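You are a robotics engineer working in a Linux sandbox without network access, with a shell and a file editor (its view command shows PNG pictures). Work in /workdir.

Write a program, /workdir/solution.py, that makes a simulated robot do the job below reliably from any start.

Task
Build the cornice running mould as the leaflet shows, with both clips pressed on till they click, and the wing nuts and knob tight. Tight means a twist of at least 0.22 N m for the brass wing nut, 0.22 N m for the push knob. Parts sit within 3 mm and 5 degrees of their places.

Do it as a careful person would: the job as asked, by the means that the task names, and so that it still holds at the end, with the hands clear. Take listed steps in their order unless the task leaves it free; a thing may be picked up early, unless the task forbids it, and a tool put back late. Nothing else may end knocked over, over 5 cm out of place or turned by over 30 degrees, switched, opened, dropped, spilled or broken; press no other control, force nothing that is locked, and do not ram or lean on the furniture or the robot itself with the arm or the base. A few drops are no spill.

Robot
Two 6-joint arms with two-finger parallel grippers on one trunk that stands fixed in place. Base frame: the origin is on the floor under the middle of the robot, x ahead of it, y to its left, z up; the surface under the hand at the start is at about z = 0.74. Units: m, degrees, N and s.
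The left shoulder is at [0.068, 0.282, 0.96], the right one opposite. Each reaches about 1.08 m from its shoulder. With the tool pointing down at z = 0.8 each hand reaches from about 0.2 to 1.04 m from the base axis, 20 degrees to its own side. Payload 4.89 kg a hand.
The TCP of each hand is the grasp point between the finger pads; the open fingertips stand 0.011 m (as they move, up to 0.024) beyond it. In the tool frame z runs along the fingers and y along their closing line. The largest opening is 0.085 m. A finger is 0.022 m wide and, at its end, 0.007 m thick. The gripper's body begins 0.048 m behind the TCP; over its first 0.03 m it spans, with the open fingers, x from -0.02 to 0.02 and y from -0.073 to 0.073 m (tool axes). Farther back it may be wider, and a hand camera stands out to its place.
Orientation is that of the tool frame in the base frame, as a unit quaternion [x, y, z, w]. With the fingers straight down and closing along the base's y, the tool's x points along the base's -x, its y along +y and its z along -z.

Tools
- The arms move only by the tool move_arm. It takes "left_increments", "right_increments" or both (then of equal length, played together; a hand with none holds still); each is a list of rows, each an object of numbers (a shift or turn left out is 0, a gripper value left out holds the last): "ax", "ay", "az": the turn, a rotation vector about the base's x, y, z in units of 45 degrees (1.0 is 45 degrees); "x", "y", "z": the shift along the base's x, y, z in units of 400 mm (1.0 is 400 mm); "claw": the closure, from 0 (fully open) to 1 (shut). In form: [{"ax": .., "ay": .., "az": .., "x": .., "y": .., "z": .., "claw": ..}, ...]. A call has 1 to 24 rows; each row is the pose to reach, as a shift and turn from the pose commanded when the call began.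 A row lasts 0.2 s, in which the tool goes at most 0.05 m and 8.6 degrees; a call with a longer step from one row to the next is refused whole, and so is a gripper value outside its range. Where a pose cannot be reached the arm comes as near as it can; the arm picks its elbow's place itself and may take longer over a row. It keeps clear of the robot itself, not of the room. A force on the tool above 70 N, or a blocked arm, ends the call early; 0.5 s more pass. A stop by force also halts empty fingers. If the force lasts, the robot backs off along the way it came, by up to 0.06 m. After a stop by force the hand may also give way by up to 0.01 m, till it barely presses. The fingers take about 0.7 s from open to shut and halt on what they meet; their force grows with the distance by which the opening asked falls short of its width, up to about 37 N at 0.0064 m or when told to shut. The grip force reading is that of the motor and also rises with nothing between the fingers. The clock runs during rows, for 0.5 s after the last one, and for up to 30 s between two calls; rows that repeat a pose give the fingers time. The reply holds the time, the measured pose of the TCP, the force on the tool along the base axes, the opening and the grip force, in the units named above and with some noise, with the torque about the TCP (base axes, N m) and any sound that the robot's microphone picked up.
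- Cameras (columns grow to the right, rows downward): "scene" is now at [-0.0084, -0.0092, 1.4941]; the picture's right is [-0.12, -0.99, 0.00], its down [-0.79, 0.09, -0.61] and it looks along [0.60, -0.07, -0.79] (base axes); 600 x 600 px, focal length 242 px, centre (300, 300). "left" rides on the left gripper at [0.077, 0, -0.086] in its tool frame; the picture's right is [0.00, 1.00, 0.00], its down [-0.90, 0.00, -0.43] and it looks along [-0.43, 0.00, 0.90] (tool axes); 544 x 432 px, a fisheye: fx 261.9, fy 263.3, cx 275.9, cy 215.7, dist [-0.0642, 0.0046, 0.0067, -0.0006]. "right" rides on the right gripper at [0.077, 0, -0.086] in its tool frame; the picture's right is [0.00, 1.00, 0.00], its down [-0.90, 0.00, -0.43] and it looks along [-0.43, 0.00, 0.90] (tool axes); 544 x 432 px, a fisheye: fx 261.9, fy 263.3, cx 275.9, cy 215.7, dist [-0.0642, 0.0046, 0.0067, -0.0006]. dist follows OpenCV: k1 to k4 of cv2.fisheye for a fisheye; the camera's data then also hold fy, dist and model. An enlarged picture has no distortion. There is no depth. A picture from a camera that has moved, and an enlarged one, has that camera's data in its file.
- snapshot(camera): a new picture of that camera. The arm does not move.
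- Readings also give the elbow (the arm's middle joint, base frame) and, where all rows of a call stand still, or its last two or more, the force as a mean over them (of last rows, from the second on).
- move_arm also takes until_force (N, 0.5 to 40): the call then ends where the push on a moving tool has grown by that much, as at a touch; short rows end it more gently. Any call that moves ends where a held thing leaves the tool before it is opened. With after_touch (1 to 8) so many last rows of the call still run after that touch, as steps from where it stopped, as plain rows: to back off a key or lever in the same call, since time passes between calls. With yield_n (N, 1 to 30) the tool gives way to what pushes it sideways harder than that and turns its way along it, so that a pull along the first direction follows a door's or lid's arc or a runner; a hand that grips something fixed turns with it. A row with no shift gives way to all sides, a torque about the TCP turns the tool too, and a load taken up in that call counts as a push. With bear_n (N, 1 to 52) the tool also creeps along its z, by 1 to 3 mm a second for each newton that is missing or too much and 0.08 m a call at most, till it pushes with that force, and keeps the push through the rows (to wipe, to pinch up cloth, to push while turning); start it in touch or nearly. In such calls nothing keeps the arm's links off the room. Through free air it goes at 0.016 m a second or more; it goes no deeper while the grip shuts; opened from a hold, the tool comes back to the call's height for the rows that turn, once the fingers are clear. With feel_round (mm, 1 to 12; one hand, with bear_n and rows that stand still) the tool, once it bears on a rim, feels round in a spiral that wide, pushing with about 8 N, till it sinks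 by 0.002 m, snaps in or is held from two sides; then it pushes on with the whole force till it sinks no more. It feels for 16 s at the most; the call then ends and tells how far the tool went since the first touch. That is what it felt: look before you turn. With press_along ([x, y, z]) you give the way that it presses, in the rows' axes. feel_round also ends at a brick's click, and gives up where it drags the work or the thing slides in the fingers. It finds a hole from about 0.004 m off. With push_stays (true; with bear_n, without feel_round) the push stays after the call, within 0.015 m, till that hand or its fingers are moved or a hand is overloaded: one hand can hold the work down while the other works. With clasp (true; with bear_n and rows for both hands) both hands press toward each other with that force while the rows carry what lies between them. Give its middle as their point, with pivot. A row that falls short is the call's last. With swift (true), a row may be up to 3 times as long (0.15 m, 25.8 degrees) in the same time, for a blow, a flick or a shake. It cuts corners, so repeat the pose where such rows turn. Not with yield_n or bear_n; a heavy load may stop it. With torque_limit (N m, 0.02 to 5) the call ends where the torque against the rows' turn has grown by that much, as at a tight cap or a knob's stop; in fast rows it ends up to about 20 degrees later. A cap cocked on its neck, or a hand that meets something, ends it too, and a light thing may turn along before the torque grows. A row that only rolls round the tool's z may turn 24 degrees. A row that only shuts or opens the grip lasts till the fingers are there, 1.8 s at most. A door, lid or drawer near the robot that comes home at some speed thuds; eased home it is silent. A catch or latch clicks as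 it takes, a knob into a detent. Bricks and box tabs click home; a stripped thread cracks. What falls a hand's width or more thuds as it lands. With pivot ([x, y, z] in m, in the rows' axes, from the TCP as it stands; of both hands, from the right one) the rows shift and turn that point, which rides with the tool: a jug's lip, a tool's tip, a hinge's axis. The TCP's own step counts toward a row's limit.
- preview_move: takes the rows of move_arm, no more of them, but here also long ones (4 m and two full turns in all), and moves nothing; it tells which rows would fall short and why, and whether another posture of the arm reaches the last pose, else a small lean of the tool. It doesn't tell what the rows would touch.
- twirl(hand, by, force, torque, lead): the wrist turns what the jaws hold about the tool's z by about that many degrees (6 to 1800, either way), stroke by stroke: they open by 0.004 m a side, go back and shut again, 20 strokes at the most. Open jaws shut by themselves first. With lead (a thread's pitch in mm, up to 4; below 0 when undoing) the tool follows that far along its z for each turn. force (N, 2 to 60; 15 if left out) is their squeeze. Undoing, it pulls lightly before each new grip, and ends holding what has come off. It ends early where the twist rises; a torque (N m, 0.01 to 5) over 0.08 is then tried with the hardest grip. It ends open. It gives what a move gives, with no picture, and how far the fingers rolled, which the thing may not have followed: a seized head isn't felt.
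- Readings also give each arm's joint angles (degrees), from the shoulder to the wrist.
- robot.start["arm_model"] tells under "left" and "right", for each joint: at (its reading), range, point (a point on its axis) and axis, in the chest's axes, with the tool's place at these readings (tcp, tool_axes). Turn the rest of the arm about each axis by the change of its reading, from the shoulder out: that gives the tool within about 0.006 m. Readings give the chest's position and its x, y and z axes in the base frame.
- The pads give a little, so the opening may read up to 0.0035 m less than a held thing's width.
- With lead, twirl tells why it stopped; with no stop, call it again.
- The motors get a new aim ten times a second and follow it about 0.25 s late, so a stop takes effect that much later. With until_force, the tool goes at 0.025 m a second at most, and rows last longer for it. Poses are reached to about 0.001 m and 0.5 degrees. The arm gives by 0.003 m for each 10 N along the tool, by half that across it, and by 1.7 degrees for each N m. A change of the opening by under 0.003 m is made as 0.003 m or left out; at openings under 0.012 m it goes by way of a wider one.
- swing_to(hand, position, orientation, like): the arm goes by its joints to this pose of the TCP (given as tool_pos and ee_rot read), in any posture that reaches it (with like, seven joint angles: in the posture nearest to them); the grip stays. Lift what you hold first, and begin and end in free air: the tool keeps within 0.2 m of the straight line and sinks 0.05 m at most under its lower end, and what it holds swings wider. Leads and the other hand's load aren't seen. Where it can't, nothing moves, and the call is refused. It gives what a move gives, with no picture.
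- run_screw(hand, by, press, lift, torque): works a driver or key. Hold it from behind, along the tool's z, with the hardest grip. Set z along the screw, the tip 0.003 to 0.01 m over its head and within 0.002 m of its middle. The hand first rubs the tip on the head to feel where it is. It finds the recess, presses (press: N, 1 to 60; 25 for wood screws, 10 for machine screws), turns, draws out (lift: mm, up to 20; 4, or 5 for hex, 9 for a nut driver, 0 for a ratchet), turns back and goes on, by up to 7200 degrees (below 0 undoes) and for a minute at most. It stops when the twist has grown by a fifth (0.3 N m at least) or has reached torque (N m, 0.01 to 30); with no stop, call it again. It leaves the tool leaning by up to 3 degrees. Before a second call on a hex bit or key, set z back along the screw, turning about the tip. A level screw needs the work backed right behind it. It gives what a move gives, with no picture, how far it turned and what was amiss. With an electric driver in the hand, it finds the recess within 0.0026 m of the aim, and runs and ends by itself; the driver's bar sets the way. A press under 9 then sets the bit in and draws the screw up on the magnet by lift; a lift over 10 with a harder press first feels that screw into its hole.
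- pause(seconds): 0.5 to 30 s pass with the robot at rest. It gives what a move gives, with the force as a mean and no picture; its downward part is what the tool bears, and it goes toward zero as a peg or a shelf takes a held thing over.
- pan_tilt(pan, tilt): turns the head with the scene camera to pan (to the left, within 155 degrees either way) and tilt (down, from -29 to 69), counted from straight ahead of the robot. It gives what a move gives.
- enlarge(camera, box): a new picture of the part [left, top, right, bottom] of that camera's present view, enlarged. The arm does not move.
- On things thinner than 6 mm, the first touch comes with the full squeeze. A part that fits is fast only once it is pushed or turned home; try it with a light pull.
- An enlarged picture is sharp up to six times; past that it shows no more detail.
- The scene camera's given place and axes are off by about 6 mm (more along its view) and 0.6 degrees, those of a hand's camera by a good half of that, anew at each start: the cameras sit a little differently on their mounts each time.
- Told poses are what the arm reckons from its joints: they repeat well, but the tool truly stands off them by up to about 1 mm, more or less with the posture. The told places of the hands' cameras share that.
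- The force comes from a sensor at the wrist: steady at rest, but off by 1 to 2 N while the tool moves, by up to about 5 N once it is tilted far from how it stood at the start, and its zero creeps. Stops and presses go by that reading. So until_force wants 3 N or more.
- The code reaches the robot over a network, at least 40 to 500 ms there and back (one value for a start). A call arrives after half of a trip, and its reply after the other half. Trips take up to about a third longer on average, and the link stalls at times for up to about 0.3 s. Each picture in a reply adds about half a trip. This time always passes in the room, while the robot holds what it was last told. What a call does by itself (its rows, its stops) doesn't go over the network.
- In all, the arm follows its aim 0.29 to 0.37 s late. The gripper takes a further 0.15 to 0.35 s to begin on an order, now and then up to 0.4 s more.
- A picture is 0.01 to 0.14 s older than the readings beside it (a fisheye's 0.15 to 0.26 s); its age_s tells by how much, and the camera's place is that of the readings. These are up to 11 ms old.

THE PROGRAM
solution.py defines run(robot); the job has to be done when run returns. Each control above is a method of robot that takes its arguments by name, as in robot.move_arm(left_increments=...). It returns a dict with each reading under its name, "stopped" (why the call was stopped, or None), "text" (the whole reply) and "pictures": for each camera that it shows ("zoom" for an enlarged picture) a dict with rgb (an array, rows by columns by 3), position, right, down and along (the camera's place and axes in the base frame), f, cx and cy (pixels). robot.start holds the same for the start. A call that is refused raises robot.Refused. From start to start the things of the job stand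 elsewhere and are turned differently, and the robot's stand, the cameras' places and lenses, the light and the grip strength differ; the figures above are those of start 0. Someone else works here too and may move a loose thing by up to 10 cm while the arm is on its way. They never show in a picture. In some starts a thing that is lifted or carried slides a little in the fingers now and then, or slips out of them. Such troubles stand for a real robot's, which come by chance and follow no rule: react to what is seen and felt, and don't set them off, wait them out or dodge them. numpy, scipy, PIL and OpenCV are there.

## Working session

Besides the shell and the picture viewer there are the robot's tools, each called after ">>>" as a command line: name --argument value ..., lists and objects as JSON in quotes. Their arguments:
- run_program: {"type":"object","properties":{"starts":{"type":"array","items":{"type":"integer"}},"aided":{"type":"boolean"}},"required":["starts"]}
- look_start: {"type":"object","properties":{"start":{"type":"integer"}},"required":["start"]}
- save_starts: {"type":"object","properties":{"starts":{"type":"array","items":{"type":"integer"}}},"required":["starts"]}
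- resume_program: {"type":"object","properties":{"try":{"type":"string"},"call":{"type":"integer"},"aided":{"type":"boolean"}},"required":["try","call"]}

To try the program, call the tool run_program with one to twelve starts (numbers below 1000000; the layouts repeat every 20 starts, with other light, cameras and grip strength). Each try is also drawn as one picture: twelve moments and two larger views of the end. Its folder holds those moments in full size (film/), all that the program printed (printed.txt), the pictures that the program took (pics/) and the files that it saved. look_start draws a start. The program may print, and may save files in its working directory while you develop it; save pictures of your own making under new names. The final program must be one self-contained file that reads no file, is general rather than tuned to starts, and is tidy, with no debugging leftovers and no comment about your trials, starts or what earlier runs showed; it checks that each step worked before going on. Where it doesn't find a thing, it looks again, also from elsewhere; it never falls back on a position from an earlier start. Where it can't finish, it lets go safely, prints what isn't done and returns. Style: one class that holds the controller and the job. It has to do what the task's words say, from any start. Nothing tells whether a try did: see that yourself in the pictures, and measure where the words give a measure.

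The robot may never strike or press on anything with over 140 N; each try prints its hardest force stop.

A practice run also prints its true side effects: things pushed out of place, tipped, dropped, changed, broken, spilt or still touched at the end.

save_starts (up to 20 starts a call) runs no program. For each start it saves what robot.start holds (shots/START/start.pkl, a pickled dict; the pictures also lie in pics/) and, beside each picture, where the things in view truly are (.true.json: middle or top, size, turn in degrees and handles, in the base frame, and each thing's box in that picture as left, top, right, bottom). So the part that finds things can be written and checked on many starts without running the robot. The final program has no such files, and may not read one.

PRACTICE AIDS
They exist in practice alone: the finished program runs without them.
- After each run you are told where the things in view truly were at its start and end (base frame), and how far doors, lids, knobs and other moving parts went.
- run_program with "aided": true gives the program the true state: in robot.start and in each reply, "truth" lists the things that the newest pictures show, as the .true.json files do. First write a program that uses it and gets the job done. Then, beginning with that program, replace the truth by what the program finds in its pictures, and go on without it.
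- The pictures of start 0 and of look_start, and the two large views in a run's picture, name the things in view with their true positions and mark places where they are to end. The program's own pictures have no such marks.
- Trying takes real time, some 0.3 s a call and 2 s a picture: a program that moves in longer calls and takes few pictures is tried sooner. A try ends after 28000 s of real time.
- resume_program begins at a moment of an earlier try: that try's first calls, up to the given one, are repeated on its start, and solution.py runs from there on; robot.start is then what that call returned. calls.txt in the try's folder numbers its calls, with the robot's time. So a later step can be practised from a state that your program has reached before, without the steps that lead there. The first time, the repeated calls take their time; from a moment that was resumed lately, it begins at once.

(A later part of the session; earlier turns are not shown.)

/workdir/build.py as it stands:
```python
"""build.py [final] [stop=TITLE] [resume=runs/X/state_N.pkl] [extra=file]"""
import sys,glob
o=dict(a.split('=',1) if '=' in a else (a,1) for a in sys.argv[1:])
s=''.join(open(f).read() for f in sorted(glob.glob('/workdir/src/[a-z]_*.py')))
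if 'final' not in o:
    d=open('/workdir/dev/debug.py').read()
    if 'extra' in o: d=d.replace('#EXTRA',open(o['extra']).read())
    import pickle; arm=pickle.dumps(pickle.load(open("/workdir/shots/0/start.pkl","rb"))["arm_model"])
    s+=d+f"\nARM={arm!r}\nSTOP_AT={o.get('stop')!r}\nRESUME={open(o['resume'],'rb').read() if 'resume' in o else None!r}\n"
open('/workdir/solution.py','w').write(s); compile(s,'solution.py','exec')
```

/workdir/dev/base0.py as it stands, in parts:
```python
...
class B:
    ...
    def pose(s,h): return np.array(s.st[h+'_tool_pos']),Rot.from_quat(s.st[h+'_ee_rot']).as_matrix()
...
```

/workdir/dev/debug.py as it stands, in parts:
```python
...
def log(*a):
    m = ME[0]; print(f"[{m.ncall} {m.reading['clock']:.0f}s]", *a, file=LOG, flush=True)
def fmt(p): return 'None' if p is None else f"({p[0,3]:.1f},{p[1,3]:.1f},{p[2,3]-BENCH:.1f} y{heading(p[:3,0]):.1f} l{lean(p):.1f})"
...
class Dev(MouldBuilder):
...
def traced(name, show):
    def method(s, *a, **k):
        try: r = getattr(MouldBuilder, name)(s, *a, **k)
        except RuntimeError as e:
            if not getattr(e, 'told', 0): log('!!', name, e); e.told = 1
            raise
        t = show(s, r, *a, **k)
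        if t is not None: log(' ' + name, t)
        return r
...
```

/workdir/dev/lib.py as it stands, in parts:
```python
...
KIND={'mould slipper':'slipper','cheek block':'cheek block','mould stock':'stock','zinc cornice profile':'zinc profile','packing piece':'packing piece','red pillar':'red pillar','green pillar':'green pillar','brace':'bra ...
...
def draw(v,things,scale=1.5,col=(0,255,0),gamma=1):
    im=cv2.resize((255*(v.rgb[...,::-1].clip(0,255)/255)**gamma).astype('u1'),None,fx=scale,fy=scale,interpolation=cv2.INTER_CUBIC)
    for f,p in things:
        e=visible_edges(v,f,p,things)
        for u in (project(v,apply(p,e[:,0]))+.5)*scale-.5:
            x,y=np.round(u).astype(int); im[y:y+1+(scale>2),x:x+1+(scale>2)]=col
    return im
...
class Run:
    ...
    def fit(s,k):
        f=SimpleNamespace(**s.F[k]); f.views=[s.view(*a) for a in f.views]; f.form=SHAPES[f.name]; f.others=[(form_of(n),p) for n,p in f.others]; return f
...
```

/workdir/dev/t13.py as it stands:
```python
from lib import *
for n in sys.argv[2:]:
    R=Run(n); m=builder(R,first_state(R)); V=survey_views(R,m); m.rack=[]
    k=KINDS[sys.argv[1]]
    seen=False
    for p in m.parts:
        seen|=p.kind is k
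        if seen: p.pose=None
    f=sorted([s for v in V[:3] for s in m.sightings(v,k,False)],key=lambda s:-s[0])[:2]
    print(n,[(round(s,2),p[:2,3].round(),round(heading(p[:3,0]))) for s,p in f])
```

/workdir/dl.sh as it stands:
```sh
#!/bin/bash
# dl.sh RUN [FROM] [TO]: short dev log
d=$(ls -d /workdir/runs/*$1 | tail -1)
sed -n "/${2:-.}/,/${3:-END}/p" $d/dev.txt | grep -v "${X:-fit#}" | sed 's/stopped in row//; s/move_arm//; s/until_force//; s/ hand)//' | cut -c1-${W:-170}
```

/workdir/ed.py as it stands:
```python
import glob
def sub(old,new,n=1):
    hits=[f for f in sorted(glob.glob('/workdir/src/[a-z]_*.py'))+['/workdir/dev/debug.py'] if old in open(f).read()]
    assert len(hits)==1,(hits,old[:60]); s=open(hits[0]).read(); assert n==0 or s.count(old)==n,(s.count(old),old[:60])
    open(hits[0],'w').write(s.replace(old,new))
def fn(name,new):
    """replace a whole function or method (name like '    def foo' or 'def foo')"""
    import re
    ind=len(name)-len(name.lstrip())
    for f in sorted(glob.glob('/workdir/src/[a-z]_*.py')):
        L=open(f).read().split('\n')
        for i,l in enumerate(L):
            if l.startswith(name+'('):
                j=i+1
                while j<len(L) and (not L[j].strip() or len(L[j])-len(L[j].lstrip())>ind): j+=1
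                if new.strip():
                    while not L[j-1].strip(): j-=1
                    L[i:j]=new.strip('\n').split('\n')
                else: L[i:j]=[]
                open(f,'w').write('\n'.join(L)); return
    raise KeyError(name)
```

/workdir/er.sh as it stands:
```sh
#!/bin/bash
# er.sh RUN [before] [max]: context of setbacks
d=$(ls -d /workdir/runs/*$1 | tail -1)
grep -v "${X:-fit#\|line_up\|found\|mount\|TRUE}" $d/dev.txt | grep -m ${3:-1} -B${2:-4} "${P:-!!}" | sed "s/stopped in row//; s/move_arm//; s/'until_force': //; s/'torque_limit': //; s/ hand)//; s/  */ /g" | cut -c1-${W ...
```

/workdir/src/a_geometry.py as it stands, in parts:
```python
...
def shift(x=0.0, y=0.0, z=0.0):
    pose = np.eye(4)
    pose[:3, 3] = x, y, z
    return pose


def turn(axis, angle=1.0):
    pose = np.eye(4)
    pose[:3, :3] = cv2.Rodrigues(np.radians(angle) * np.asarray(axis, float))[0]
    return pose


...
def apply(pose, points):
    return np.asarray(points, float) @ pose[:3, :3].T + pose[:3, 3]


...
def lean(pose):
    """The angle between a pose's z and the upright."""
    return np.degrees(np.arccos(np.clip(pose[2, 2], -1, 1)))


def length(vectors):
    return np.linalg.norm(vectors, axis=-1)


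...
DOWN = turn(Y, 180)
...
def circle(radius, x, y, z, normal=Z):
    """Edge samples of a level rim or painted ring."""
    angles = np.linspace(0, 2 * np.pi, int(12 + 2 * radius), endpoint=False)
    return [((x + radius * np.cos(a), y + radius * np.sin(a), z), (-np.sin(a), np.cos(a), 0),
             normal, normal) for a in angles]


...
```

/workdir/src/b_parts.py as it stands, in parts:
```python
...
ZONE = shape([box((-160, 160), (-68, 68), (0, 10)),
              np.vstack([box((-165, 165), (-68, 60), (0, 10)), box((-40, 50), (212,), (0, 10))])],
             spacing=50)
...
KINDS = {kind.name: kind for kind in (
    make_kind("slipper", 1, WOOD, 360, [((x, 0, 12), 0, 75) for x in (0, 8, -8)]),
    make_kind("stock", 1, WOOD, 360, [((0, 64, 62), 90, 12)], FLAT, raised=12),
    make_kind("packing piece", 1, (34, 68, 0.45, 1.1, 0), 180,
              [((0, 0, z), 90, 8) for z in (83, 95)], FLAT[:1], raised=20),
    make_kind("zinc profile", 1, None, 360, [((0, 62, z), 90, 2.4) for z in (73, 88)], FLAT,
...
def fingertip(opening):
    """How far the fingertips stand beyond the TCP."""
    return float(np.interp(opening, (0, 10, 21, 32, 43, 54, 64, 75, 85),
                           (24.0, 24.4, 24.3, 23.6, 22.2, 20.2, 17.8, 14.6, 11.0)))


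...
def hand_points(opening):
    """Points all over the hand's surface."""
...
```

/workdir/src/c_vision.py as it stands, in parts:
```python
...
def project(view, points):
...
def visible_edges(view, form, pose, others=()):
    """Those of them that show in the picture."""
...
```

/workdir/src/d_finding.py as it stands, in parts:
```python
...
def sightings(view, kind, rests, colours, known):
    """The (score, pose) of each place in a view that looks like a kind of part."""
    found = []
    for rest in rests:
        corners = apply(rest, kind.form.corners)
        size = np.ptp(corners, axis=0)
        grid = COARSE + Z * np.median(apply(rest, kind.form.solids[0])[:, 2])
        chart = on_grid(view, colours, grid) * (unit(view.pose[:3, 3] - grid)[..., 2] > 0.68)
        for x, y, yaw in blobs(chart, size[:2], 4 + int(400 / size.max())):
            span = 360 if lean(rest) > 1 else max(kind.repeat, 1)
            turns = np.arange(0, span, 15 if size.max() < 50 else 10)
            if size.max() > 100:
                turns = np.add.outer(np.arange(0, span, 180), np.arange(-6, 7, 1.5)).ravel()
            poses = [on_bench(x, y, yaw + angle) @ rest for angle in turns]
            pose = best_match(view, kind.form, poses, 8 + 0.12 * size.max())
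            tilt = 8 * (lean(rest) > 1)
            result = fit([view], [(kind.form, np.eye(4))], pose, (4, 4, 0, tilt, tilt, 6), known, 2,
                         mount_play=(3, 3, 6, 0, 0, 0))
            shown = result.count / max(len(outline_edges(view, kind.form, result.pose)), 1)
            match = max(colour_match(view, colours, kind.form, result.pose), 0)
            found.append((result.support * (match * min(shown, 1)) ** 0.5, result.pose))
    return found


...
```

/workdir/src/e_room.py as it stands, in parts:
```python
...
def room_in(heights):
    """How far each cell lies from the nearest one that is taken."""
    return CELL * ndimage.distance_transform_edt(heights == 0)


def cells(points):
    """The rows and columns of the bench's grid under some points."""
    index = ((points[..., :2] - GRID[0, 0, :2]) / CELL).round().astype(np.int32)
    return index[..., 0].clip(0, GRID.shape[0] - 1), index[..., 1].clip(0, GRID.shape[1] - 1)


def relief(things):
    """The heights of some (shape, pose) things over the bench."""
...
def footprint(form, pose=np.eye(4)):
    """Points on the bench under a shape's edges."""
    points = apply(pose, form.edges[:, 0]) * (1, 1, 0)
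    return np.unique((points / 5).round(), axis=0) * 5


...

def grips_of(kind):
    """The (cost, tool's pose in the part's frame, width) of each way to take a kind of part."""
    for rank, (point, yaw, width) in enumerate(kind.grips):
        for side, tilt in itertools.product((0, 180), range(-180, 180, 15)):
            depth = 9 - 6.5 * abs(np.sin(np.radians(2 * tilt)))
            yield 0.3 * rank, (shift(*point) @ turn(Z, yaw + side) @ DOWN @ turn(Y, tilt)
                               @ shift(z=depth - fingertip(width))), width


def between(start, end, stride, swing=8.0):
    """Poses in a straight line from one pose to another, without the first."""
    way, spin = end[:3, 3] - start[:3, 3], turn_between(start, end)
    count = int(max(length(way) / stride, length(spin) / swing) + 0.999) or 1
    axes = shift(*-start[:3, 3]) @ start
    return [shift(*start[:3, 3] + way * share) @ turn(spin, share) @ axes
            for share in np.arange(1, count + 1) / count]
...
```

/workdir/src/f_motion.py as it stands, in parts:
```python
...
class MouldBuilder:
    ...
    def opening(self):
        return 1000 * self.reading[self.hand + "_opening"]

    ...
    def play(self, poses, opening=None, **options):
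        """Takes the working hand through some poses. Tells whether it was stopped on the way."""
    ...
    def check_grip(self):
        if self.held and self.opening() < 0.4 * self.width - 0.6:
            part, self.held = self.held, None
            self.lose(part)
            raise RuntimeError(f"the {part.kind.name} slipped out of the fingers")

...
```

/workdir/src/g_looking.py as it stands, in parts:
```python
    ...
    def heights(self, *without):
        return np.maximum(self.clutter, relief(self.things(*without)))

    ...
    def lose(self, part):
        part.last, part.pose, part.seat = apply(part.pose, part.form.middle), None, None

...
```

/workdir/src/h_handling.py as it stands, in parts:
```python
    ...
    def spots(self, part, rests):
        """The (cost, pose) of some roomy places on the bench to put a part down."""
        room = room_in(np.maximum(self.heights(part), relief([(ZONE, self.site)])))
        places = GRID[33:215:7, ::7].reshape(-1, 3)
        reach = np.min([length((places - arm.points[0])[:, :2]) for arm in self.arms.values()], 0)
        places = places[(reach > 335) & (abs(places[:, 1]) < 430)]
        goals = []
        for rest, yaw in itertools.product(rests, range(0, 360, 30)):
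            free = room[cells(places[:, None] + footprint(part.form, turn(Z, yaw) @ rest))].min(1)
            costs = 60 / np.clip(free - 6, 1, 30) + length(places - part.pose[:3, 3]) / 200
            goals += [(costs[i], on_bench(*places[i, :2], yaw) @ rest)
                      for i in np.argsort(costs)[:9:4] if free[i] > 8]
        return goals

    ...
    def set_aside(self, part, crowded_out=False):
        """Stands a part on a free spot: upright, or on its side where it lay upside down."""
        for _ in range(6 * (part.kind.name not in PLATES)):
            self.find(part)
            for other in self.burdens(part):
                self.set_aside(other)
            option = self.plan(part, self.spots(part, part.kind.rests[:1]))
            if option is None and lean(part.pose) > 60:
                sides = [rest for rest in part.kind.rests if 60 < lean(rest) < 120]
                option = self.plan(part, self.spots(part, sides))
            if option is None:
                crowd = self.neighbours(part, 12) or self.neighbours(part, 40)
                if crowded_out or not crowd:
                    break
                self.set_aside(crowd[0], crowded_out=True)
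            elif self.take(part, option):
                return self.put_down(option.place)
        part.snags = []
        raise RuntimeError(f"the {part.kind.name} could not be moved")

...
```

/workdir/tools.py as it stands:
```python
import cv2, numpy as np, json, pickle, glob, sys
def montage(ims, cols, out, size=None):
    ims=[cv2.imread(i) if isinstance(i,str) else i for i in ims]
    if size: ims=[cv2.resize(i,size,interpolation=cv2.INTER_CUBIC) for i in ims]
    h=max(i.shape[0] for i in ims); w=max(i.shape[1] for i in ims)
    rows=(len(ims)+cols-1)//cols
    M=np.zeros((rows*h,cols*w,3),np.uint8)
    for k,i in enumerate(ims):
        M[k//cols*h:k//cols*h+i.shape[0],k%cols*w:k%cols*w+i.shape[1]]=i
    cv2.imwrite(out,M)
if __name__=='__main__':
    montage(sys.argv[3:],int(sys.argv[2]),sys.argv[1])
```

```bash
cd /workdir && python3 - <<'E'
from ed import *
sub('''                turns = np.add.outer(np.arange(0, span, 180), np.arange(-6, 7, 1.5)).ravel()
''','''                skews = np.arange(-6, 7) * 360 / size.max()
                turns = np.add.outer(np.arange(0, span, 180), skews).ravel()
''')
fn("def grips_of", '''
def grips_of(kind):
    """The (cost, tool's pose in the part's frame, width) of each way to take a kind of part.

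    Slanting pads hold best by their lower corners; to turn a part over they take it by their ends.
    """
    for rank, (point, yaw, width) in enumerate(kind.grips):
        for side, tilt in itertools.product((0, 180), range(-180, 180, 15)):
            tips = (shift(*point) @ turn(Z, yaw + side) @ DOWN @ turn(Y, tilt)
                    @ shift(z=-fingertip(width)))
            slant = abs(np.sin(np.radians(2 * tilt)))
            yield 0.3 * (rank + slant), tips @ shift(z=9 - 6.5 * slant), width
            if 15 < abs(tilt) < 50:
                yield 0.3 * rank, tips @ shift(4.6 * np.sign(tilt), 0, 6.4), width
''')
sub('''        if self.held and self.opening() < 0.4 * self.width - 0.6:
''','''        if self.held and (self.opening() < 0.4 * self.width - 0.6
                          or "left the tool" in str(self.reading["stopped"])):
''')
sub('''        room = room_in(np.maximum(self.heights(part), relief([(ZONE, self.site)])))
''','''        heights = np.maximum(self.heights(part), relief([(ZONE, self.site)]))
''')
sub('''        goals = []
        for rest, yaw in itertools.product(rests, range(0, 360, 30)):
            free = room[cells(places[:, None] + footprint(part.form, turn(Z, yaw) @ rest))].min(1)
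            costs = 60 / np.clip(free - 6, 1, 30) + length(places - part.pose[:3, 3]) / 200
''','''        room, hemmed_in, goals = room_in(heights), room_in(heights > 45)[cells(places)] < 70, []
        for rest, yaw in itertools.product(rests, range(0, 360, 30)):
            free = room[cells(places[:, None] + footprint(part.form, turn(Z, yaw) @ rest))].min(1)
            costs = (60 / np.clip(free - 6, 1, 30) + length(places - part.pose[:3, 3]) / 200
                     + hemmed_in * (2 if part.form.radius < 25 else 0.5))
''')
sub('''        part.snags = []
        raise''','''        part.snags, part.misses = [], [part.pose]
        self.lose(part)
        raise''')
sub('''log('!!', name, e); e.told = 1''','''log('!!', name, e, f"o{s.opening():.1f}"); e.told = 1''')
E
cat > dev/drops.py <<'E'
DROP_P, DROP_KINDS = 0.4, ('cheek block', 'clip', 'red pillar', 'green pillar', 'brace', 'wing nut', 'knob', 'slipper')
_take = Dev.take
def _take2(s, part, option):
    if not hasattr(s, 'rng'): s.rng = np.random.default_rng(int(abs(s.robot.start['left_tool_pos'][0]) * 1e4) + int(np.asarray(s.robot.start['pictures']['scene']['rgb']).sum()) % 1000); s.dropped = []
    r = _take(s, part, option)
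    s.drop_due = bool(r and part.kind.name in DROP_KINDS and not any(part is p for p in s.dropped) and s.rng.random() < DROP_P)
    if r: s.dropped.append(part)
    return r
Dev.take = _take2
_follow = Dev.follow
def _follow2(s, poses, opening=None):
    if getattr(s, 'drop_due', False) and s.held:
        s.drop_due = False; k = int(s.rng.integers(1, len(poses) + 1))
        s.play(poses[:k]); log('DROP', s.held.kind.name, k, len(poses), fmt(s.held.pose))
        s.play([s.aim[s.hand]], min(85, s.width + 8)); s.play([s.aim[s.hand]] * 3); s.play([s.aim[s.hand]], 0)
        if 'truth' in s.robot.start:
            for t in s.robot.snapshot(camera='scene')['truth'] + s.robot.snapshot(camera=s.hand)['truth']:
                if KIND.get(t['name']) == s.held.kind.name: log('   TRUTH', t['centre'], t['yaw'], t['tilt'])
        s.check_grip(); poses = poses[k - 1:]
    return _follow(s, poses, opening)
Dev.follow = _follow2
E
cd dev; python3 t13.py "packing piece" 019_start{28,32,35} 018_start{29,31,21} | sed 's/np.float64//g; s/array//g'; python3 - <<'E'
from lib import *
for c,g,w in grips_of(KINDS['wing nut']):
    if w==16 and lean(g@DOWN)<50 and g[1,1]>0: print(round(c,2),round(lean(g@DOWN)),apply(g,hand_points(16))[:,2].min().round(1),end=' | ')
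E
cd ..; python3 build.py extra=dev/drops.py
```

```text
019_start28 [((0.75), ([369., 329.]), 90), ((0.46), ([379., 338.]), 89)]
019_start32 [((0.71), ([368., 329.]), 90), ((0.42), ([376., 329.]), 90)]
019_start35 [((0.73), ([370., 380.]), 90), ((0.47), ([377., 382.]), 90)]
018_start29 [((0.7), ([371., 481.]), 90), ((0.61), ([372., 484.]), 89)]
018_start31 [((0.57), ([370., 380.]), 90), ((0.56), ([371., 380.]), 90)]
018_start21 [((0.72), ([371., 330.]), 90), ((0.72), ([371., 330.]), 90)]
0.3 45 1.0 | 0.0 45 1.4 | 0.26 30 2.1 | 0.0 30 1.8 | 0.15 15 2.1 | 0.0 0 1.5 | 0.15 15 2.1 | 0.26 30 2.1 | 0.0 30 1.8 | 0.3 45 1.0 | 0.0 45 1.4 | 
```

>>> run_program --starts '[36,37,38,39,21,26,28,31]' --aided true

```text
start 36: the program ran to its end; ended at 1524 s after 908 calls; force stops 0; side effects: none; picture: runs/020_start36/film.png
truly, at the start (base frame, m): mould slipper middle [0.306, 0.058, 0.8], turned 78.0 degrees; cheek block middle [0.597, -0.125, 0.76], turned -175.0 degrees; cheek block middle [0.33, -0.243, 0.76], turned 138.0 degrees; mould stock middle [0.435, 0.26, 0.811], turned -90.0 degrees; zinc cornice profile middle [0.435, 0.32, 0.794], turned -90.0 degrees; packing piece middle [0.37, 0.38, 0.805], turned -90.0 degrees; red pillar middle [0.524, 0.051, 0.782], turned -121.0 degrees; brace middle [0.491, 0.044, 0.745], turned -168.0 degrees; green pillar middle [0.234, -0.281, 0.777], turned 64.0 degrees; brace middle [0.539, -0.135, 0.745], turned -95.0 degrees; saddle clip middle [0.533, 0.131, 0.751], turned -3.0 degrees; saddle clip middle [0.423, 0.137, 0.751], turned 56.0 degrees; brass wing nut middle [0.425, -0.074, 0.75], turned 39.0 degrees; brass wing nut middle [0.475, -0.262, 0.75], turned -44.0 degrees; push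 knob middle [0.292, -0.367, 0.763], turned 62.0 degrees; running mould leaflet middle [0.745, 0.117, 0.873], turned -88.0 degrees
truly, at the end (base frame, m): mould slipper middle [0.355, -0.06, 0.8], turned 180.0 degrees; cheek block middle [0.322, -0.06, 0.78], turned 180.0 degrees; cheek block middle [0.376, -0.061, 0.78], turned 179.0 degrees; mould stock middle [0.354, -0.125, 0.799], turned 179.0 degrees; zinc cornice profile middle [0.346, -0.125, 0.782], turned 179.0 degrees; packing piece middle [0.341, -0.061, 0.793], turned 180.0 degrees; red pillar middle [0.469, -0.061, 0.792], turned -145.0 degrees; brace middle [0.411, -0.117, 0.83], turned -135.0 degrees; green pillar middle [0.24, -0.06, 0.797], turned 92.0 degrees; brace middle [0.296, -0.117, 0.84], turned -45.0 degrees; saddle clip middle [0.351, -0.228, 0.822], turned -1.0 degrees; saddle clip middle [0.353, -0.129, 0.822], turned -1.0 degrees; brass wing nut middle [0.24, -0.06, 0.855], turned 3.0 degrees; brass wing nut middle [0.47, -0.06, 0.845], turned 4.0 degrees; push knob middle [0.353, -0.175, 0.868], turned 69.0 degrees; running mould leaflet middle [0.745, 0.117, 0.873], turned -88.0 degrees
Setback: the cheek block slipped out of the fingers.
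Setback: the clip slipped out of the fingers.
Setback: the brace slipped out of the fingers.
Setback: the brace slipped out of the fingers.
The mould is built.
JUDGE outer clip [2.3 0.  0.2] y-1 t0; green side's brace [ 1.5 -0.5  0. ] y0 t180

start 37: the program ran to its end; ended at 1787 s after 988 calls; force stops 0; side effects: none; picture: runs/020_start37/film.png
truly, at the start (base frame, m): mould slipper middle [0.37, 0.012, 0.8], turned -85.0 degrees; cheek block middle [0.5, -0.008, 0.76], turned 75.0 degrees; cheek block middle [0.35, -0.336, 0.76], turned -39.0 degrees; mould stock middle [0.435, 0.21, 0.811], turned -90.0 degrees; zinc cornice profile middle [0.435, 0.27, 0.794], turned -90.0 degrees; packing piece middle [0.37, 0.33, 0.805], turned -90.0 degrees; red pillar middle [0.515, -0.307, 0.751], turned -79.0 degrees; brace middle [0.472, -0.176, 0.745], turned -84.0 degrees; green pillar middle [0.273, -0.093, 0.777], turned 142.0 degrees; brace middle [0.559, -0.189, 0.745], turned -85.0 degrees; saddle clip middle [0.607, 0.089, 0.751], turned -105.0 degrees; saddle clip middle [0.604, 0.011, 0.751], turned 94.0 degrees; brass wing nut middle [0.496, -0.331, 0.75], turned -2.0 degrees; brass wing nut middle [0.279, -0.351, 0.75], turned -89.0 degrees; push knob middle [0.259, -0.415, 0.763], turned 178.0 degrees; running mould leaflet middle [0.748, 0.021, 0.873], turned -89.0 degrees
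truly, at the end (base frame, m): mould slipper middle [0.37, 0.091, 0.8], turned 179.0 degrees; cheek block middle [0.392, 0.092, 0.78], turned 179.0 degrees; cheek block middle [0.337, 0.092, 0.78], turned -1.0 degrees; mould stock middle [0.368, 0.027, 0.799], turned 179.0 degrees; zinc cornice profile middle [0.36, 0.027, 0.782], turned 179.0 degrees; packing piece middle [0.356, 0.092, 0.793], turned 179.0 degrees; red pillar middle [0.485, 0.09, 0.792], turned -9.0 degrees; brace middle [0.425, 0.034, 0.83], turned -136.0 degrees; green pillar middle [0.255, 0.093, 0.797], turned 138.0 degrees; brace middle [0.311, 0.035, 0.84], turned -46.0 degrees; saddle clip middle [0.366, 0.023, 0.822], turned 179.0 degrees; saddle clip middle [0.364, -0.076, 0.822], turned -2.0 degrees; brass wing nut middle [0.485, 0.09, 0.845], turned -54.0 degrees; brass wing nut middle [0.255, 0.093, 0.855], turned -76.0 degrees; push knob middle [0.367, -0.023, 0.868], turned 157.0 degrees; running mould leaflet middle [0.748, 0.021, 0.873], turned -89.0 degrees
Setback: the slipper slipped out of the fingers.
Setback: the cheek block slipped out of the fingers.
Setback: the stock did not go home.
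Setback: the stock did not go home.
Setback: the clip slipped out of the fingers.
Setback: the clip slipped out of the fingers.
Setback: the red pillar slipped out of the fingers.
Setback: the brace slipped out of the fingers.
The mould is built.
JUDGE red pillar [ 0.  -1.  -0.5] y0 t180

start 38: the program ran to its end; ended at 4842 s after 2423 calls; force stops 0; side effects: none; picture: runs/020_start38/film.png
truly, at the start (base frame, m): mould slipper middle [0.369, 0.072, 0.8], turned -87.0 degrees; cheek block middle [0.255, -0.048, 0.76], turned -54.0 degrees; cheek block middle [0.484, -0.348, 0.76], turned -21.0 degrees; mould stock middle [0.435, 0.26, 0.811], turned -90.0 degrees; zinc cornice profile middle [0.435, 0.32, 0.794], turned -90.0 degrees; packing piece middle [0.37, 0.38, 0.805], turned -90.0 degrees; red pillar middle [0.265, -0.316, 0.772], turned 84.0 degrees; brace middle [0.498, -0.078, 0.745], turned -77.0 degrees; green pillar middle [0.454, -0.122, 0.777], turned -128.0 degrees; brace middle [0.574, -0.105, 0.745], turned -94.0 degrees; saddle clip middle [0.531, 0.052, 0.751], turned 153.0 degrees; saddle clip middle [0.47, 0.123, 0.751], turned 67.0 degrees; brass wing nut middle [0.62, -0.241, 0.75], turned -88.0 degrees; brass wing nut middle [0.326, -0.29, 0.75], turned 54.0 degrees; push knob middle [0.46, 0.057, 0.763], turned 64.0 degrees; running mould leaflet middle [0.753, 0.075, 0.873], turned -87.0 degrees
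truly, at the end (base frame, m): mould slipper middle [0.28, -0.044, 0.8], turned -90.0 degrees; cheek block middle [0.28, -0.022, 0.78], turned -90.0 degrees; cheek block middle [0.279, -0.077, 0.78], turned -90.0 degrees; mould stock middle [0.344, -0.044, 0.8], turned -90.0 degrees; zinc cornice profile middle [0.344, -0.052, 0.783], turned -90.0 degrees; packing piece middle [0.28, -0.058, 0.793], turned -90.0 degrees; red pillar middle [0.28, 0.07, 0.792], turned 103.0 degrees; brace middle [0.336, -0.102, 0.84], turned -135.0 degrees; green pillar middle [0.279, -0.16, 0.797], turned -97.0 degrees; brace middle [0.337, 0.012, 0.83], turned 134.0 degrees; saddle clip middle [0.447, -0.046, 0.822], turned 90.0 degrees; saddle clip middle [0.348, -0.045, 0.822], turned 90.0 degrees; brass wing nut middle [0.483, -0.221, 0.75], turned 123.0 degrees; brass wing nut middle [0.28, 0.071, 0.845], turned 122.0 degrees; push knob middle [0.459, 0.059, 0.763], turned 62.0 degrees; running mould leaflet middle [0.753, 0.075, 0.873], turned -87.0 degrees
Setback: the cheek block slipped out of the fingers.
Setback: the cheek block slipped out of the fingers.
Setback: the red pillar slipped out of the fingers.
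Setback: the brace slipped out of the fingers.
Setback: the wing nut slipped out of the fingers.
Setback: the wing nut could not be moved.
Setback: the wing nut could not be moved.
Setback: the wing nut could not be moved.
Setback: the wing nut could not be moved.
Setback: the wing nut could not be moved.
Setback: the wing nut could not be moved.
Setback: the wing nut could not be moved.
Not done: green side's wing nut, knob
JUDGE red side's brace [ 1.5 -0.5  0. ] y-1 t180; green side's wing nut [-230.    0.  -10.] y0 t0; knob [-103.4   64.  -105.5] y0 t0

start 39: the program ran to its end; ended at 682 s after 388 calls; force stops 0; side effects: none; picture: runs/020_start39/film.png
truly, at the start (base frame, m): mould slipper middle [0.311, 0.069, 0.8], turned -84.0 degrees; cheek block middle [0.432, 0.104, 0.76], turned 177.0 degrees; cheek block middle [0.228, -0.139, 0.76], turned 5.0 degrees; mould stock middle [0.435, 0.26, 0.811], turned -90.0 degrees; zinc cornice profile middle [0.435, 0.32, 0.794], turned -90.0 degrees; packing piece middle [0.37, 0.38, 0.805], turned -90.0 degrees; red pillar middle [0.521, -0.237, 0.782], turned -159.0 degrees; brace middle [0.498, -0.001, 0.745], turned 16.0 degrees; green pillar middle [0.574, -0.192, 0.777], turned -31.0 degrees; brace middle [0.528, -0.214, 0.745], turned -125.0 degrees; saddle clip middle [0.582, -0.099, 0.751], turned 56.0 degrees; saddle clip middle [0.505, 0.186, 0.751], turned 42.0 degrees; brass wing nut middle [0.332, -0.179, 0.75], turned 2.0 degrees; brass wing nut middle [0.469, -0.083, 0.75], turned -115.0 degrees; push knob middle [0.252, -0.242, 0.763], turned 29.0 degrees; carton leaflet middle [0.769, -0.575, 0.873], turned -90.0 degrees
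truly, at the end (base frame, m): mould slipper middle [0.311, 0.069, 0.8], turned -84.0 degrees; cheek block middle [0.309, 0.09, 0.78], turned -84.0 degrees; cheek block middle [0.314, 0.036, 0.78], turned 96.0 degrees; mould stock middle [0.375, 0.075, 0.799], turned -84.0 degrees; zinc cornice profile middle [0.376, 0.067, 0.782], turned -84.0 degrees; packing piece middle [0.313, 0.055, 0.793], turned -84.0 degrees; red pillar middle [0.521, -0.237, 0.782], turned -159.0 degrees; brace middle [0.573, 0.042, 0.745], turned -90.0 degrees; green pillar middle [0.574, -0.192, 0.777], turned -31.0 degrees; brace middle [0.528, -0.214, 0.745], turned -125.0 degrees; saddle clip middle [0.379, 0.074, 0.822], turned 96.0 degrees; saddle clip middle [0.505, 0.303, 0.763], turned -120.0 degrees; brass wing nut middle [0.332, -0.179, 0.75], turned 2.0 degrees; brass wing nut middle [0.469, -0.083, 0.75], turned -115.0 degrees; push knob middle [0.252, -0.242, 0.763], turned 29.0 degrees; running mould leaflet middle [0.741, 0.016, 0.873], turned -87.0 degrees
Setback: the cheek block slipped out of the fingers.
Setback: the cheek block slipped out of the fingers.
Setback: the clip slipped out of the fingers.
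Setback: the clip could not be moved.
Setback: the clip could not be moved.
Setback: the clip could not be moved.
Setback: the clip could not be moved.
Setback: the clip could not be moved.
Setback: the clip could not be moved.
Setback: the clip could not be moved.
Setback: the clip could not be moved.
Not done: outer clip, red pillar, green pillar, red side's brace, green side's brace, red side's wing nut, green side's wing nut, knob
JUDGE outer clip [  0.4 -99.8   0.2] y0 t0; red pillar [441.3 176.9 -10.5] y0 t0; green pillar [172.1 234.3 -20.5] y0 t0; red side's brace [111.7 200.2 -85. ] y-51 t0

start 21: the program ran to its end; ended at 5357 s after 2573 calls; force stops 0; side effects: none; picture: runs/020_start21/film.png
truly, at the start (base frame, m): mould slipper middle [0.386, -0.009, 0.8], turned 82.0 degrees; cheek block middle [0.277, 0.063, 0.76], turned -156.0 degrees; cheek block middle [0.266, -0.098, 0.76], turned 145.0 degrees; mould stock middle [0.435, 0.21, 0.811], turned -90.0 degrees; zinc cornice profile middle [0.435, 0.27, 0.794], turned -90.0 degrees; packing piece middle [0.37, 0.33, 0.805], turned -90.0 degrees; red pillar middle [0.516, 0.135, 0.772], turned 74.0 degrees; brace middle [0.543, -0.026, 0.745], turned 80.0 degrees; green pillar middle [0.462, -0.4, 0.777], turned 46.0 degrees; brace middle [0.583, -0.327, 0.745], turned 1.0 degrees; saddle clip middle [0.578, 0.146, 0.751], turned -7.0 degrees; saddle clip middle [0.255, 0.191, 0.751], turned -47.0 degrees; brass wing nut middle [0.388, -0.356, 0.75], turned 61.0 degrees; brass wing nut middle [0.243, -0.29, 0.75], turned -15.0 degrees; push knob middle [0.586, -0.381, 0.763], turned 92.0 degrees; cornice middle [0.47, -0.51, 0.757], turned -6.0 degrees
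truly, at the end (base frame, m): mould slipper middle [0.325, 0.015, 0.8], turned -61.0 degrees; cheek block middle [0.341, -0.014, 0.78], turned 119.0 degrees; cheek block middle [0.314, 0.034, 0.78], turned 119.0 degrees; mould stock middle [0.381, 0.047, 0.799], turned -60.0 degrees; zinc cornice profile middle [0.385, 0.04, 0.782], turned -60.0 degrees; packing piece middle [0.331, 0.003, 0.793], turned -60.0 degrees; red pillar middle [0.268, 0.116, 0.792], turned 51.0 degrees; brace middle [0.346, 0.093, 0.83], turned 164.0 degrees; green pillar middle [0.381, -0.085, 0.797], turned 109.0 degrees; brace middle [0.403, -0.007, 0.84], turned 74.0 degrees; saddle clip middle [0.471, 0.097, 0.822], turned 119.0 degrees; saddle clip middle [0.385, 0.048, 0.822], turned 120.0 degrees; brass wing nut middle [0.381, -0.085, 0.862], turned 60.0 degrees; brass wing nut middle [0.268, 0.115, 0.845], turned 126.0 degrees; push knob middle [0.586, -0.381, 0.763], turned 92.0 degrees; running mould leaflet middle [0.722, 0.034, 0.873], turned -92.0 degrees
Setback: the stock did not go home.
Setback: the stock did not go home.
Setback: the brace slipped out of the fingers.
Setback: the wing nut slipped out of the fingers.
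Setback: the wing nut slipped out of the fingers.
Setback: the wing nut could not be moved.
Setback: the wing nut could not be moved.
Setback: the wing nut could not be moved.
Setback: the wing nut could not be moved.
Setback: the wing nut could not be moved.
Setback: the wing nut could not be moved.
Setback: the wing nut could not be moved.
Not done: green side's wing nut, knob
JUDGE outer clip [-2.6 -0.6  0.2] y0 t0; red side's brace [-0.5 -1.3  0. ] y0 t180; green side's wing nut [-0.4  0.5  7. ] y0 t0; knob [ 472.5  -78.7 -105.5] y0 t0

start 26: the program ran to its end; ended at 1550 s after 866 calls; force stops 0; side effects: none; picture: runs/020_start26/film.png
truly, at the start (base frame, m): mould slipper middle [0.441, 0.196, 0.8], turned 4.0 degrees; cheek block middle [0.247, -0.227, 0.76], turned 38.0 degrees; cheek block middle [0.538, -0.169, 0.76], turned -12.0 degrees; mould stock middle [0.435, 0.36, 0.811], turned -90.0 degrees; zinc cornice profile middle [0.435, 0.42, 0.794], turned -90.0 degrees; packing piece middle [0.37, 0.48, 0.805], turned -90.0 degrees; red pillar middle [0.315, -0.066, 0.772], turned -102.0 degrees; brace middle [0.486, 0.001, 0.745], turned -98.0 degrees; green pillar middle [0.228, 0.074, 0.777], turned -99.0 degrees; brace middle [0.55, -0.024, 0.745], turned -95.0 degrees; saddle clip middle [0.226, 0.338, 0.751], turned 83.0 degrees; saddle clip middle [0.377, 0.022, 0.751], turned -156.0 degrees; brass wing nut middle [0.311, 0.037, 0.75], turned 122.0 degrees; brass wing nut middle [0.558, -0.253, 0.75], turned 44.0 degrees; push knob middle [0.332, -0.143, 0.763], turned 96.0 degrees; running mould leaflet middle [0.697, 0.132, 0.873], turned -90.0 degrees
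truly, at the end (base frame, m): mould slipper middle [0.415, 0.196, 0.8], turned -165.0 degrees; cheek block middle [0.383, 0.188, 0.78], turned 14.0 degrees; cheek block middle [0.436, 0.202, 0.78], turned 14.0 degrees; mould stock middle [0.432, 0.134, 0.799], turned -166.0 degrees; zinc cornice profile middle [0.424, 0.132, 0.782], turned -166.0 degrees; packing piece middle [0.403, 0.193, 0.793], turned -165.0 degrees; red pillar middle [0.526, 0.225, 0.792], turned -40.0 degrees; brace middle [0.374, 0.127, 0.84], turned -30.0 degrees; green pillar middle [0.304, 0.167, 0.797], turned -88.0 degrees; brace middle [0.485, 0.155, 0.83], turned -121.0 degrees; saddle clip middle [0.432, 0.13, 0.822], turned 14.0 degrees; saddle clip middle [0.456, 0.034, 0.822], turned 14.0 degrees; brass wing nut middle [0.527, 0.225, 0.845], turned 110.0 degrees; brass wing nut middle [0.304, 0.167, 0.855], turned 137.0 degrees; push knob middle [0.445, 0.085, 0.868], turned 84.0 degrees; running mould leaflet middle [0.697, 0.132, 0.873], turned -90.0 degrees
Setback: the clip slipped out of the fingers.
Setback: the red pillar slipped out of the fingers.
Setback: the fingers did not close on the wing nut.
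The mould is built.
JUDGE ok

start 28: the program ran to its end; ended at 1189 s after 732 calls; force stops 0; side effects: none; picture: runs/020_start28/film.png
truly, at the start (base frame, m): mould slipper middle [0.347, 0.024, 0.8], turned -94.0 degrees; cheek block middle [0.265, -0.376, 0.76], turned -79.0 degrees; cheek block middle [0.535, -0.35, 0.76], turned 26.0 degrees; mould stock middle [0.435, 0.21, 0.811], turned -90.0 degrees; zinc cornice profile middle [0.435, 0.27, 0.794], turned -90.0 degrees; packing piece middle [0.37, 0.33, 0.805], turned -90.0 degrees; red pillar middle [0.536, -0.002, 0.772], turned 80.0 degrees; brace middle [0.586, -0.266, 0.745], turned 177.0 degrees; green pillar middle [0.228, -0.061, 0.777], turned -145.0 degrees; brace middle [0.575, -0.109, 0.745], turned -83.0 degrees; saddle clip middle [0.267, 0.087, 0.751], turned -132.0 degrees; saddle clip middle [0.483, 0.0, 0.751], turned 10.0 degrees; brass wing nut middle [0.435, -0.368, 0.75], turned 26.0 degrees; brass wing nut middle [0.341, -0.147, 0.75], turned -5.0 degrees; push knob middle [0.283, -0.227, 0.763], turned -175.0 degrees; running mould leaflet middle [0.738, 0.071, 0.873], turned -97.0 degrees
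truly, at the end (base frame, m): mould slipper middle [0.325, -0.045, 0.8], turned -105.0 degrees; cheek block middle [0.33, -0.024, 0.78], turned -105.0 degrees; cheek block middle [0.317, -0.077, 0.78], turned 75.0 degrees; mould stock middle [0.387, -0.062, 0.799], turned -105.0 degrees; zinc cornice profile middle [0.385, -0.07, 0.782], turned -105.0 degrees; packing piece middle [0.321, -0.058, 0.793], turned -105.0 degrees; red pillar middle [0.354, 0.066, 0.792], turned 66.0 degrees; brace middle [0.521, -0.179, 0.752], turned -170.0 degrees; green pillar middle [0.295, -0.157, 0.797], turned -156.0 degrees; brace middle [0.395, -0.005, 0.83], turned 120.0 degrees; saddle clip middle [0.391, -0.064, 0.822], turned -105.0 degrees; saddle clip middle [0.486, -0.09, 0.822], turned 75.0 degrees; brass wing nut middle [0.435, -0.368, 0.75], turned 26.0 degrees; brass wing nut middle [0.515, -0.196, 0.75], turned 2.0 degrees; push knob middle [0.283, -0.227, 0.763], turned -175.0 degrees; running mould leaflet middle [0.738, 0.071, 0.873], turned -97.0 degrees
Setback: the clip slipped out of the fingers.
Setback: the cheek block slipped out of the fingers.
Setback: the clip could not be moved.
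Setback: the brace slipped out of the fingers.
Setback: the brace slipped out of the fingers.
Setback: the wing nut could not be moved.
Setback: the brace could not be moved.
Setback: the brace could not be moved.
Setback: the brace could not be moved.
Setback: the brace could not be moved.
Setback: the brace could not be moved.
Setback: the brace could not be moved.
Not done: green side's brace, red side's wing nut, green side's wing nut, knob
JUDGE green side's brace [-114.3   -0.2  -10. ] y90 t0; red side's wing nut [211.7 222.6 -95. ] y0 t0; green side's wing nut [ -18.3  222.6 -105. ] y0 t0; knob [ 186.3 -108.5 -105.5] y0 t0

start 31: the program ran to its end; ended at 4708 s after 2478 calls; force stops 0; side effects: none; picture: runs/020_start31/film.png
truly, at the start (base frame, m): mould slipper middle [0.441, 0.099, 0.8], turned -174.0 degrees; cheek block middle [0.266, -0.345, 0.76], turned -122.0 degrees; cheek block middle [0.263, -0.139, 0.76], turned -175.0 degrees; mould stock middle [0.435, 0.26, 0.811], turned -90.0 degrees; zinc cornice profile middle [0.435, 0.32, 0.794], turned -90.0 degrees; packing piece middle [0.37, 0.38, 0.805], turned -90.0 degrees; red pillar middle [0.435, 0.001, 0.751], turned -94.0 degrees; brace middle [0.574, -0.172, 0.745], turned -79.0 degrees; green pillar middle [0.341, -0.314, 0.777], turned 43.0 degrees; brace middle [0.484, -0.092, 0.745], turned -98.0 degrees; saddle clip middle [0.36, -0.056, 0.751], turned -33.0 degrees; saddle clip middle [0.3, 0.209, 0.751], turned 67.0 degrees; brass wing nut middle [0.337, 0.003, 0.75], turned 72.0 degrees; brass wing nut middle [0.469, -0.218, 0.75], turned -17.0 degrees; push knob middle [0.527, -0.322, 0.763], turned -95.0 degrees; running mould leaflet middle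 [0.753, 0.156, 0.873], turned -96.0 degrees
truly, at the end (base frame, m): mould slipper middle [0.457, 0.059, 0.8], turned -61.0 degrees; cheek block middle [0.473, 0.03, 0.78], turned 120.0 degrees; cheek block middle [0.447, 0.078, 0.78], turned 119.0 degrees; mould stock middle [0.514, 0.09, 0.799], turned -61.0 degrees; zinc cornice profile middle [0.517, 0.083, 0.782], turned -61.0 degrees; packing piece middle [0.464, 0.047, 0.793], turned -61.0 degrees; red pillar middle [0.401, 0.159, 0.792], turned -156.0 degrees; brace middle [0.536, 0.036, 0.84], turned -106.0 degrees; green pillar middle [0.514, -0.041, 0.797], turned 8.0 degrees; brace middle [0.479, 0.137, 0.83], turned -16.0 degrees; saddle clip middle [0.518, 0.091, 0.822], turned -61.0 degrees; saddle clip middle [0.605, 0.139, 0.822], turned 119.0 degrees; brass wing nut middle [0.35, 0.035, 0.748], turned 43.0 degrees; brass wing nut middle [0.469, -0.218, 0.75], turned -17.0 degrees; push knob middle [0.527, -0.322, 0.763], turned -95.0 degrees; running mould leaflet middle [0.753, 0.156, 0.873], turned -96.0 degrees
Setback: the brace slipped out of the fingers.
Setback: the slipper slipped out of the fingers.
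Setback: the wing nut slipped out of the fingers.
Setback: the mould is not where it was.
Setback: the stock did not go home.
Setback: the stock did not go home.
Setback: the clip slipped out of the fingers.
Setback: the green pillar slipped out of the fingers.
Setback: the green pillar slipped out of the fingers.
Setback: the wing nut could not be moved.
Setback: the wing nut could not be moved.
Setback: the wing nut could not be moved.
Setback: the wing nut could not be moved.
Setback: the wing nut could not be moved.
Setback: the wing nut could not be moved.
Setback: the wing nut could not be moved.
Setback: the wing nut could not be moved.
Not done: red side's wing nut, green side's wing nut, knob
JUDGE red pillar [ 0.4 -0.5 -0.5] y0 t180; red side's wing nut [  84.1 -105.2  -97. ] y0 t90; green side's wing nut [-145.9 -105.2 -107. ] y0 t90; knob [ 366.8 -238.5 -105.5] y0 t0
```

```bash
cd /workdir && X='found\|mount\|TRUE' P="did not go home" W=150 ./er.sh 020_start37 30 1 | tail -31 | grep -v "confirm slipper" | tail -22; echo; for r in 38 21 31 39 28; do echo $r; grep -A4 "DROP" runs/020_start$r/dev.txt | grep "DROP\|TRUTH" | tail -5 | cut -d' ' -f3- | sort -u| paste -s | sed 's/  */ /g'; done
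```

```text
[170 305s] fit#111 watch_hold stock s0.77/0.77 n123 d[-0.2 -0. -0. ] r[-0. -0. 0.]
[170 305s] fit#112 watch_hold stock s0.77/0.76 n133 d[ 0.2 0. -0.1] r[ 0. 0.1 -0. ]
[171 308s] line_up (60, 5) err [ 0. -0.5 0. ]
[174 311s] fit#114 watch_hold stock s0.73/0.72 n125 d[ 0.1 -0. -0. ] r[-0. 0. -0.]
[174 311s] fit#115 watch_hold stock s0.76/0.75 n123 d[ 0. -0. -0.2] r[-0. -0.2 0. ]
[175 314s] line_up (17, 2, 0) err [ 0.4 -0.2 0.2]
[178 319s] {8} (369.2,27.3,77.5 y-90.2 l0.3) F[-1.0, -1.0, -0.1] M[0.03, -0.19, 0.0] o12.1 5 (left: touch 
[180 319s] fit#116 watch_hold stock s0.75/0.74 n125 d[-0.2 -0. -0. ] r[-0. -0. 0.1]
[180 319s] fit#117 watch_hold stock s0.75/0.74 n125 d[-0.1 -0. -0.1] r[-0. -0.1 0. ]
[182 326s] {8} (369.7,27.2,77.6 y-89.8 l0.4) F[-0.7, 0.0, 0.4] M[0.01, -0.11, 0.01] o12.1 4 (left: touch 
[184 326s] fit#118 watch_hold stock s0.76/0.74 n123 d[-0.1 0.1 0. ] r[ 0. -0. 0.1]
[184 326s] fit#119 watch_hold stock s0.76/0.73 n127 d[ 0. 0. -0.1] r[ 0. -0.1 -0. ]
[186 334s] {8} (369.6,26.9,77.5 y-89.9 l0.4) F[-0.3, -0.4, -0.6] M[0.01, -0.11, 0.02] o12.1 4 (left: touch 
[188 334s] fit#120 watch_hold stock s0.76/0.73 n125 d[ 0. -0. 0.] r[-0. -0. -0.2]
[188 334s] fit#121 watch_hold stock s0.77/0.75 n125 d[ 0. 0. -0.1] r[-0. -0.1 -0. ]
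[190 341s] {8} (369.9,26.9,77.5 y-89.8 l0.9) F[-0.7, -0.3, -0.1] M[-0.01, -0.14, 0.0] o12.1 5 (left: touch 
[192 341s] fit#122 watch_hold stock s0.74/0.70 n127 d[-0.1 0.1 0. ] r[ 0. -0. 0.1]
[192 341s] fit#123 watch_hold stock s0.75/0.74 n127 d[ 0.1 0. -0.1] r[ 0. -0.1 -0. ]
[194 349s] {8} (370.1,27.4,77.5 y-89.8 l0.9) F[-0.6, -0.7, 0.7] M[0.18, -0.17, -0.02] o12.1 5 (left: touch 
[196 349s] fit#124 watch_hold stock s0.73/0.70 n127 d[-0.1 0. 0. ] r[ 0. -0. -0.1]
[196 349s] fit#125 watch_hold stock s0.75/0.72 n127 d[0.1 0. 0. ] r[ 0. -0.1 -0. ]
[197 354s] !! push_home the stock did not go home o12.1

38
 TRUTH [0.28, 0.071, 0.845] 122.0 0	 TRUTH [0.483, -0.221, 0.75] 123.0 180	 TRUTH [0.486, -0.058, 0.745] -68.0 180	DROP wing nut 9 16 (449.3,-168.3,121.6 y-57.6 l0.2)
21
 TRUTH [0.268, 0.115, 0.845] 126.0 0	 TRUTH [0.381, -0.085, 0.862] 60.0 0	DROP wing nut 15 15 (381.9,-85.0,146.0 y59.2 l0.4)
31
 TRUTH [0.41, -0.269, 0.777] 21.0 0	DROP cheek block 5 13 (338.3,-69.6,41.6 y-16.6 l0.2)	DROP clip 2 4 (381.5,-34.2,24.4 y-31.6 l0.0)	DROP green pillar 4 16 (408.8,-270.9,59.1 y48.7 l0.3)
39
 TRUTH [0.505, 0.303, 0.763] -120.0 90	 TRUTH [0.582, -0.099, 0.751] 56.0 0	DROP clip 9 11 (393.8,83.1,139.0 y-89.7 l0.3)
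28
 TRUTH [0.395, -0.005, 0.83] 120.0 0	 TRUTH [0.521, -0.179, 0.752] -170.0 90	DROP brace 6 14 (516.8,-193.3,90.7 y8.9 l0.1)
```

```bash
cd /workdir && X='found\|mount\|TRUE\|confirm' ./dl.sh 020_start37 "STEP stock" "fit#111" | head -12 | cut -c1-140; grep -h "push_home" runs/020_start37/dev.txt | head -5;  grep -h "{'until_force': 8}.*o12" runs/019_start2[25]/dev.txt runs/020_start36/dev.txt runs/020_start37/dev.txt | cut -c1-130 | sed -n '1,3p;$p'; cd dev; python3 - <<'E'
from lib import *
R=Run('020_start37')
for k in (105,106,107,108,109,112,113,125):
    f=R.fit(k); print(k,f.name,f.pose[:3,3],round(lean(f.pose),2),apply(f.pose,f.form.middle)[2].round(1))
E
```

```text
[150 275s] STEP stock
[153 281s]  plan stock (369.9,209.6,12.0 y-90.0 l0.0) -> left c2.1 w12 o34 (433.9,209.6,89.4 y0.0 l0.0) (369.2,26.1,77.4 y-89.9 l0.0)
[159 288s]    fit#104 measure stock s0.83/0.82 n696 d[-0.2  0.6  1.1] r[-0.2 -0.1 -0. ]
[159 288s]    fit#105 measure stock s0.83/0.82 n696 d[ 0. -0.  0.] r[ 0. -0. -0.]
[159 288s]    fit#106 measure stock s0.83/0.80 n704 d[ 0.5 -0.   0. ] r[-0. -0. -0.]
[163 297s]  take stock True o12.1
[167 303s]    fit#108 watch_hold stock s0.67/0.65 n133 d[ 0.1 -0.1 -0. ] r[-0.   0.  -0.2]
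[167 303s]    fit#109 watch_hold stock s0.77/0.75 n125 d[-0.  -0.1  0.1] r[-0.  -0.1  0. ]
[170 305s]    fit#111 watch_hold stock s0.77/0.77 n123 d[-0.2 -0.  -0. ] r[-0. -0.  0.]
[205 373s] STEP stock
[207 373s]  plan stock (370.2,210.2,12.0 y-90.0 l0.0) -> left c1.8 w12 o34 (434.2,210.2,89.4 y-0.0 l0.0) (369.5,26.4,77.4 y-89.8 l0.0)
[213 380s]    fit#128 measure stock s0.83/0.81 n700 d[0.  0.2 0.8] r[-0.3 -0.1  0.3]
[97 192s]  push_home short -0.3
[147 272s]  push_home short -0.3
[197 354s] !! push_home the stock did not go home o12.1
[251 446s] !! push_home the stock did not go home o12.1
[283 499s]  push_home short 0.3
[287 533s]   move_arm {'until_force': 8} (344.5,-47.3,77.4 y0.2 l0.4) F[0.2, -1.0, 1.1] M[0.09, -0.1, 0.01] o12.0 stopped in row 8
[193 392s]   move_arm {'until_force': 8} (410.3,-62.7,77.4 y-30.3 l0.2) F[-0.7, 0.0, 0.2] M[-0.08, -0.2, 0.04] o12.1 stopped in ro
[178 319s]   move_arm {'until_force': 8} (369.2,27.3,77.5 y-90.2 l0.3) F[-1.0, -1.0, -0.1] M[0.03, -0.19, 0.0] o12.1 stopped in ro
[283 499s]   move_arm {'until_force': 8} (370.5,27.0,77.3 y-90.3 l0.7) F[-0.4, -0.5, 0.3] M[0.21, -0.09, 0.03] o12.1 stopped in ro
105 stock [369.85 209.99 752.92] 0.27 812.6
106 stock [370.18 210.19 752.  ] 0.0 811.5
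107 slipper [369.86  90.28 740.  ] 0.0 800.5
108 stock [363.09  90.59 800.35] 0.38 859.6
109 stock [363.04  89.65 802.96] 0.53 863.0
112 stock [365.16  92.59 799.46] 1.64 857.1
113 slipper [369.77  90.43 740.  ] 0.0 800.5
125 stock [369.69  90.36 742.73] 0.36 802.6
```

```bash
cd /workdir/dev && python3 - <<'E'
from lib import *
R=Run('020_start37'); a=R.fit(108); b=R.fit(109)
ims=[]
for v in a.views:
    im=draw(v,[],1.4,gamma=.8)
    for f,c in ((a,(0,0,255)),(b,(0,255,0))):
        e=visible_edges(v,f.form,f.pose,f.others)
        for u in (project(v,apply(f.pose,e[:,0]))+.5)*1.4-.5: cv2.circle(im,tuple(np.round(u).astype(int).tolist()),1,c,-1)
    ims.append(im[:600])
cv2.imwrite('/workdir/tmp/a.png',np.hstack(ims))
E
```

```text
(no output)
```

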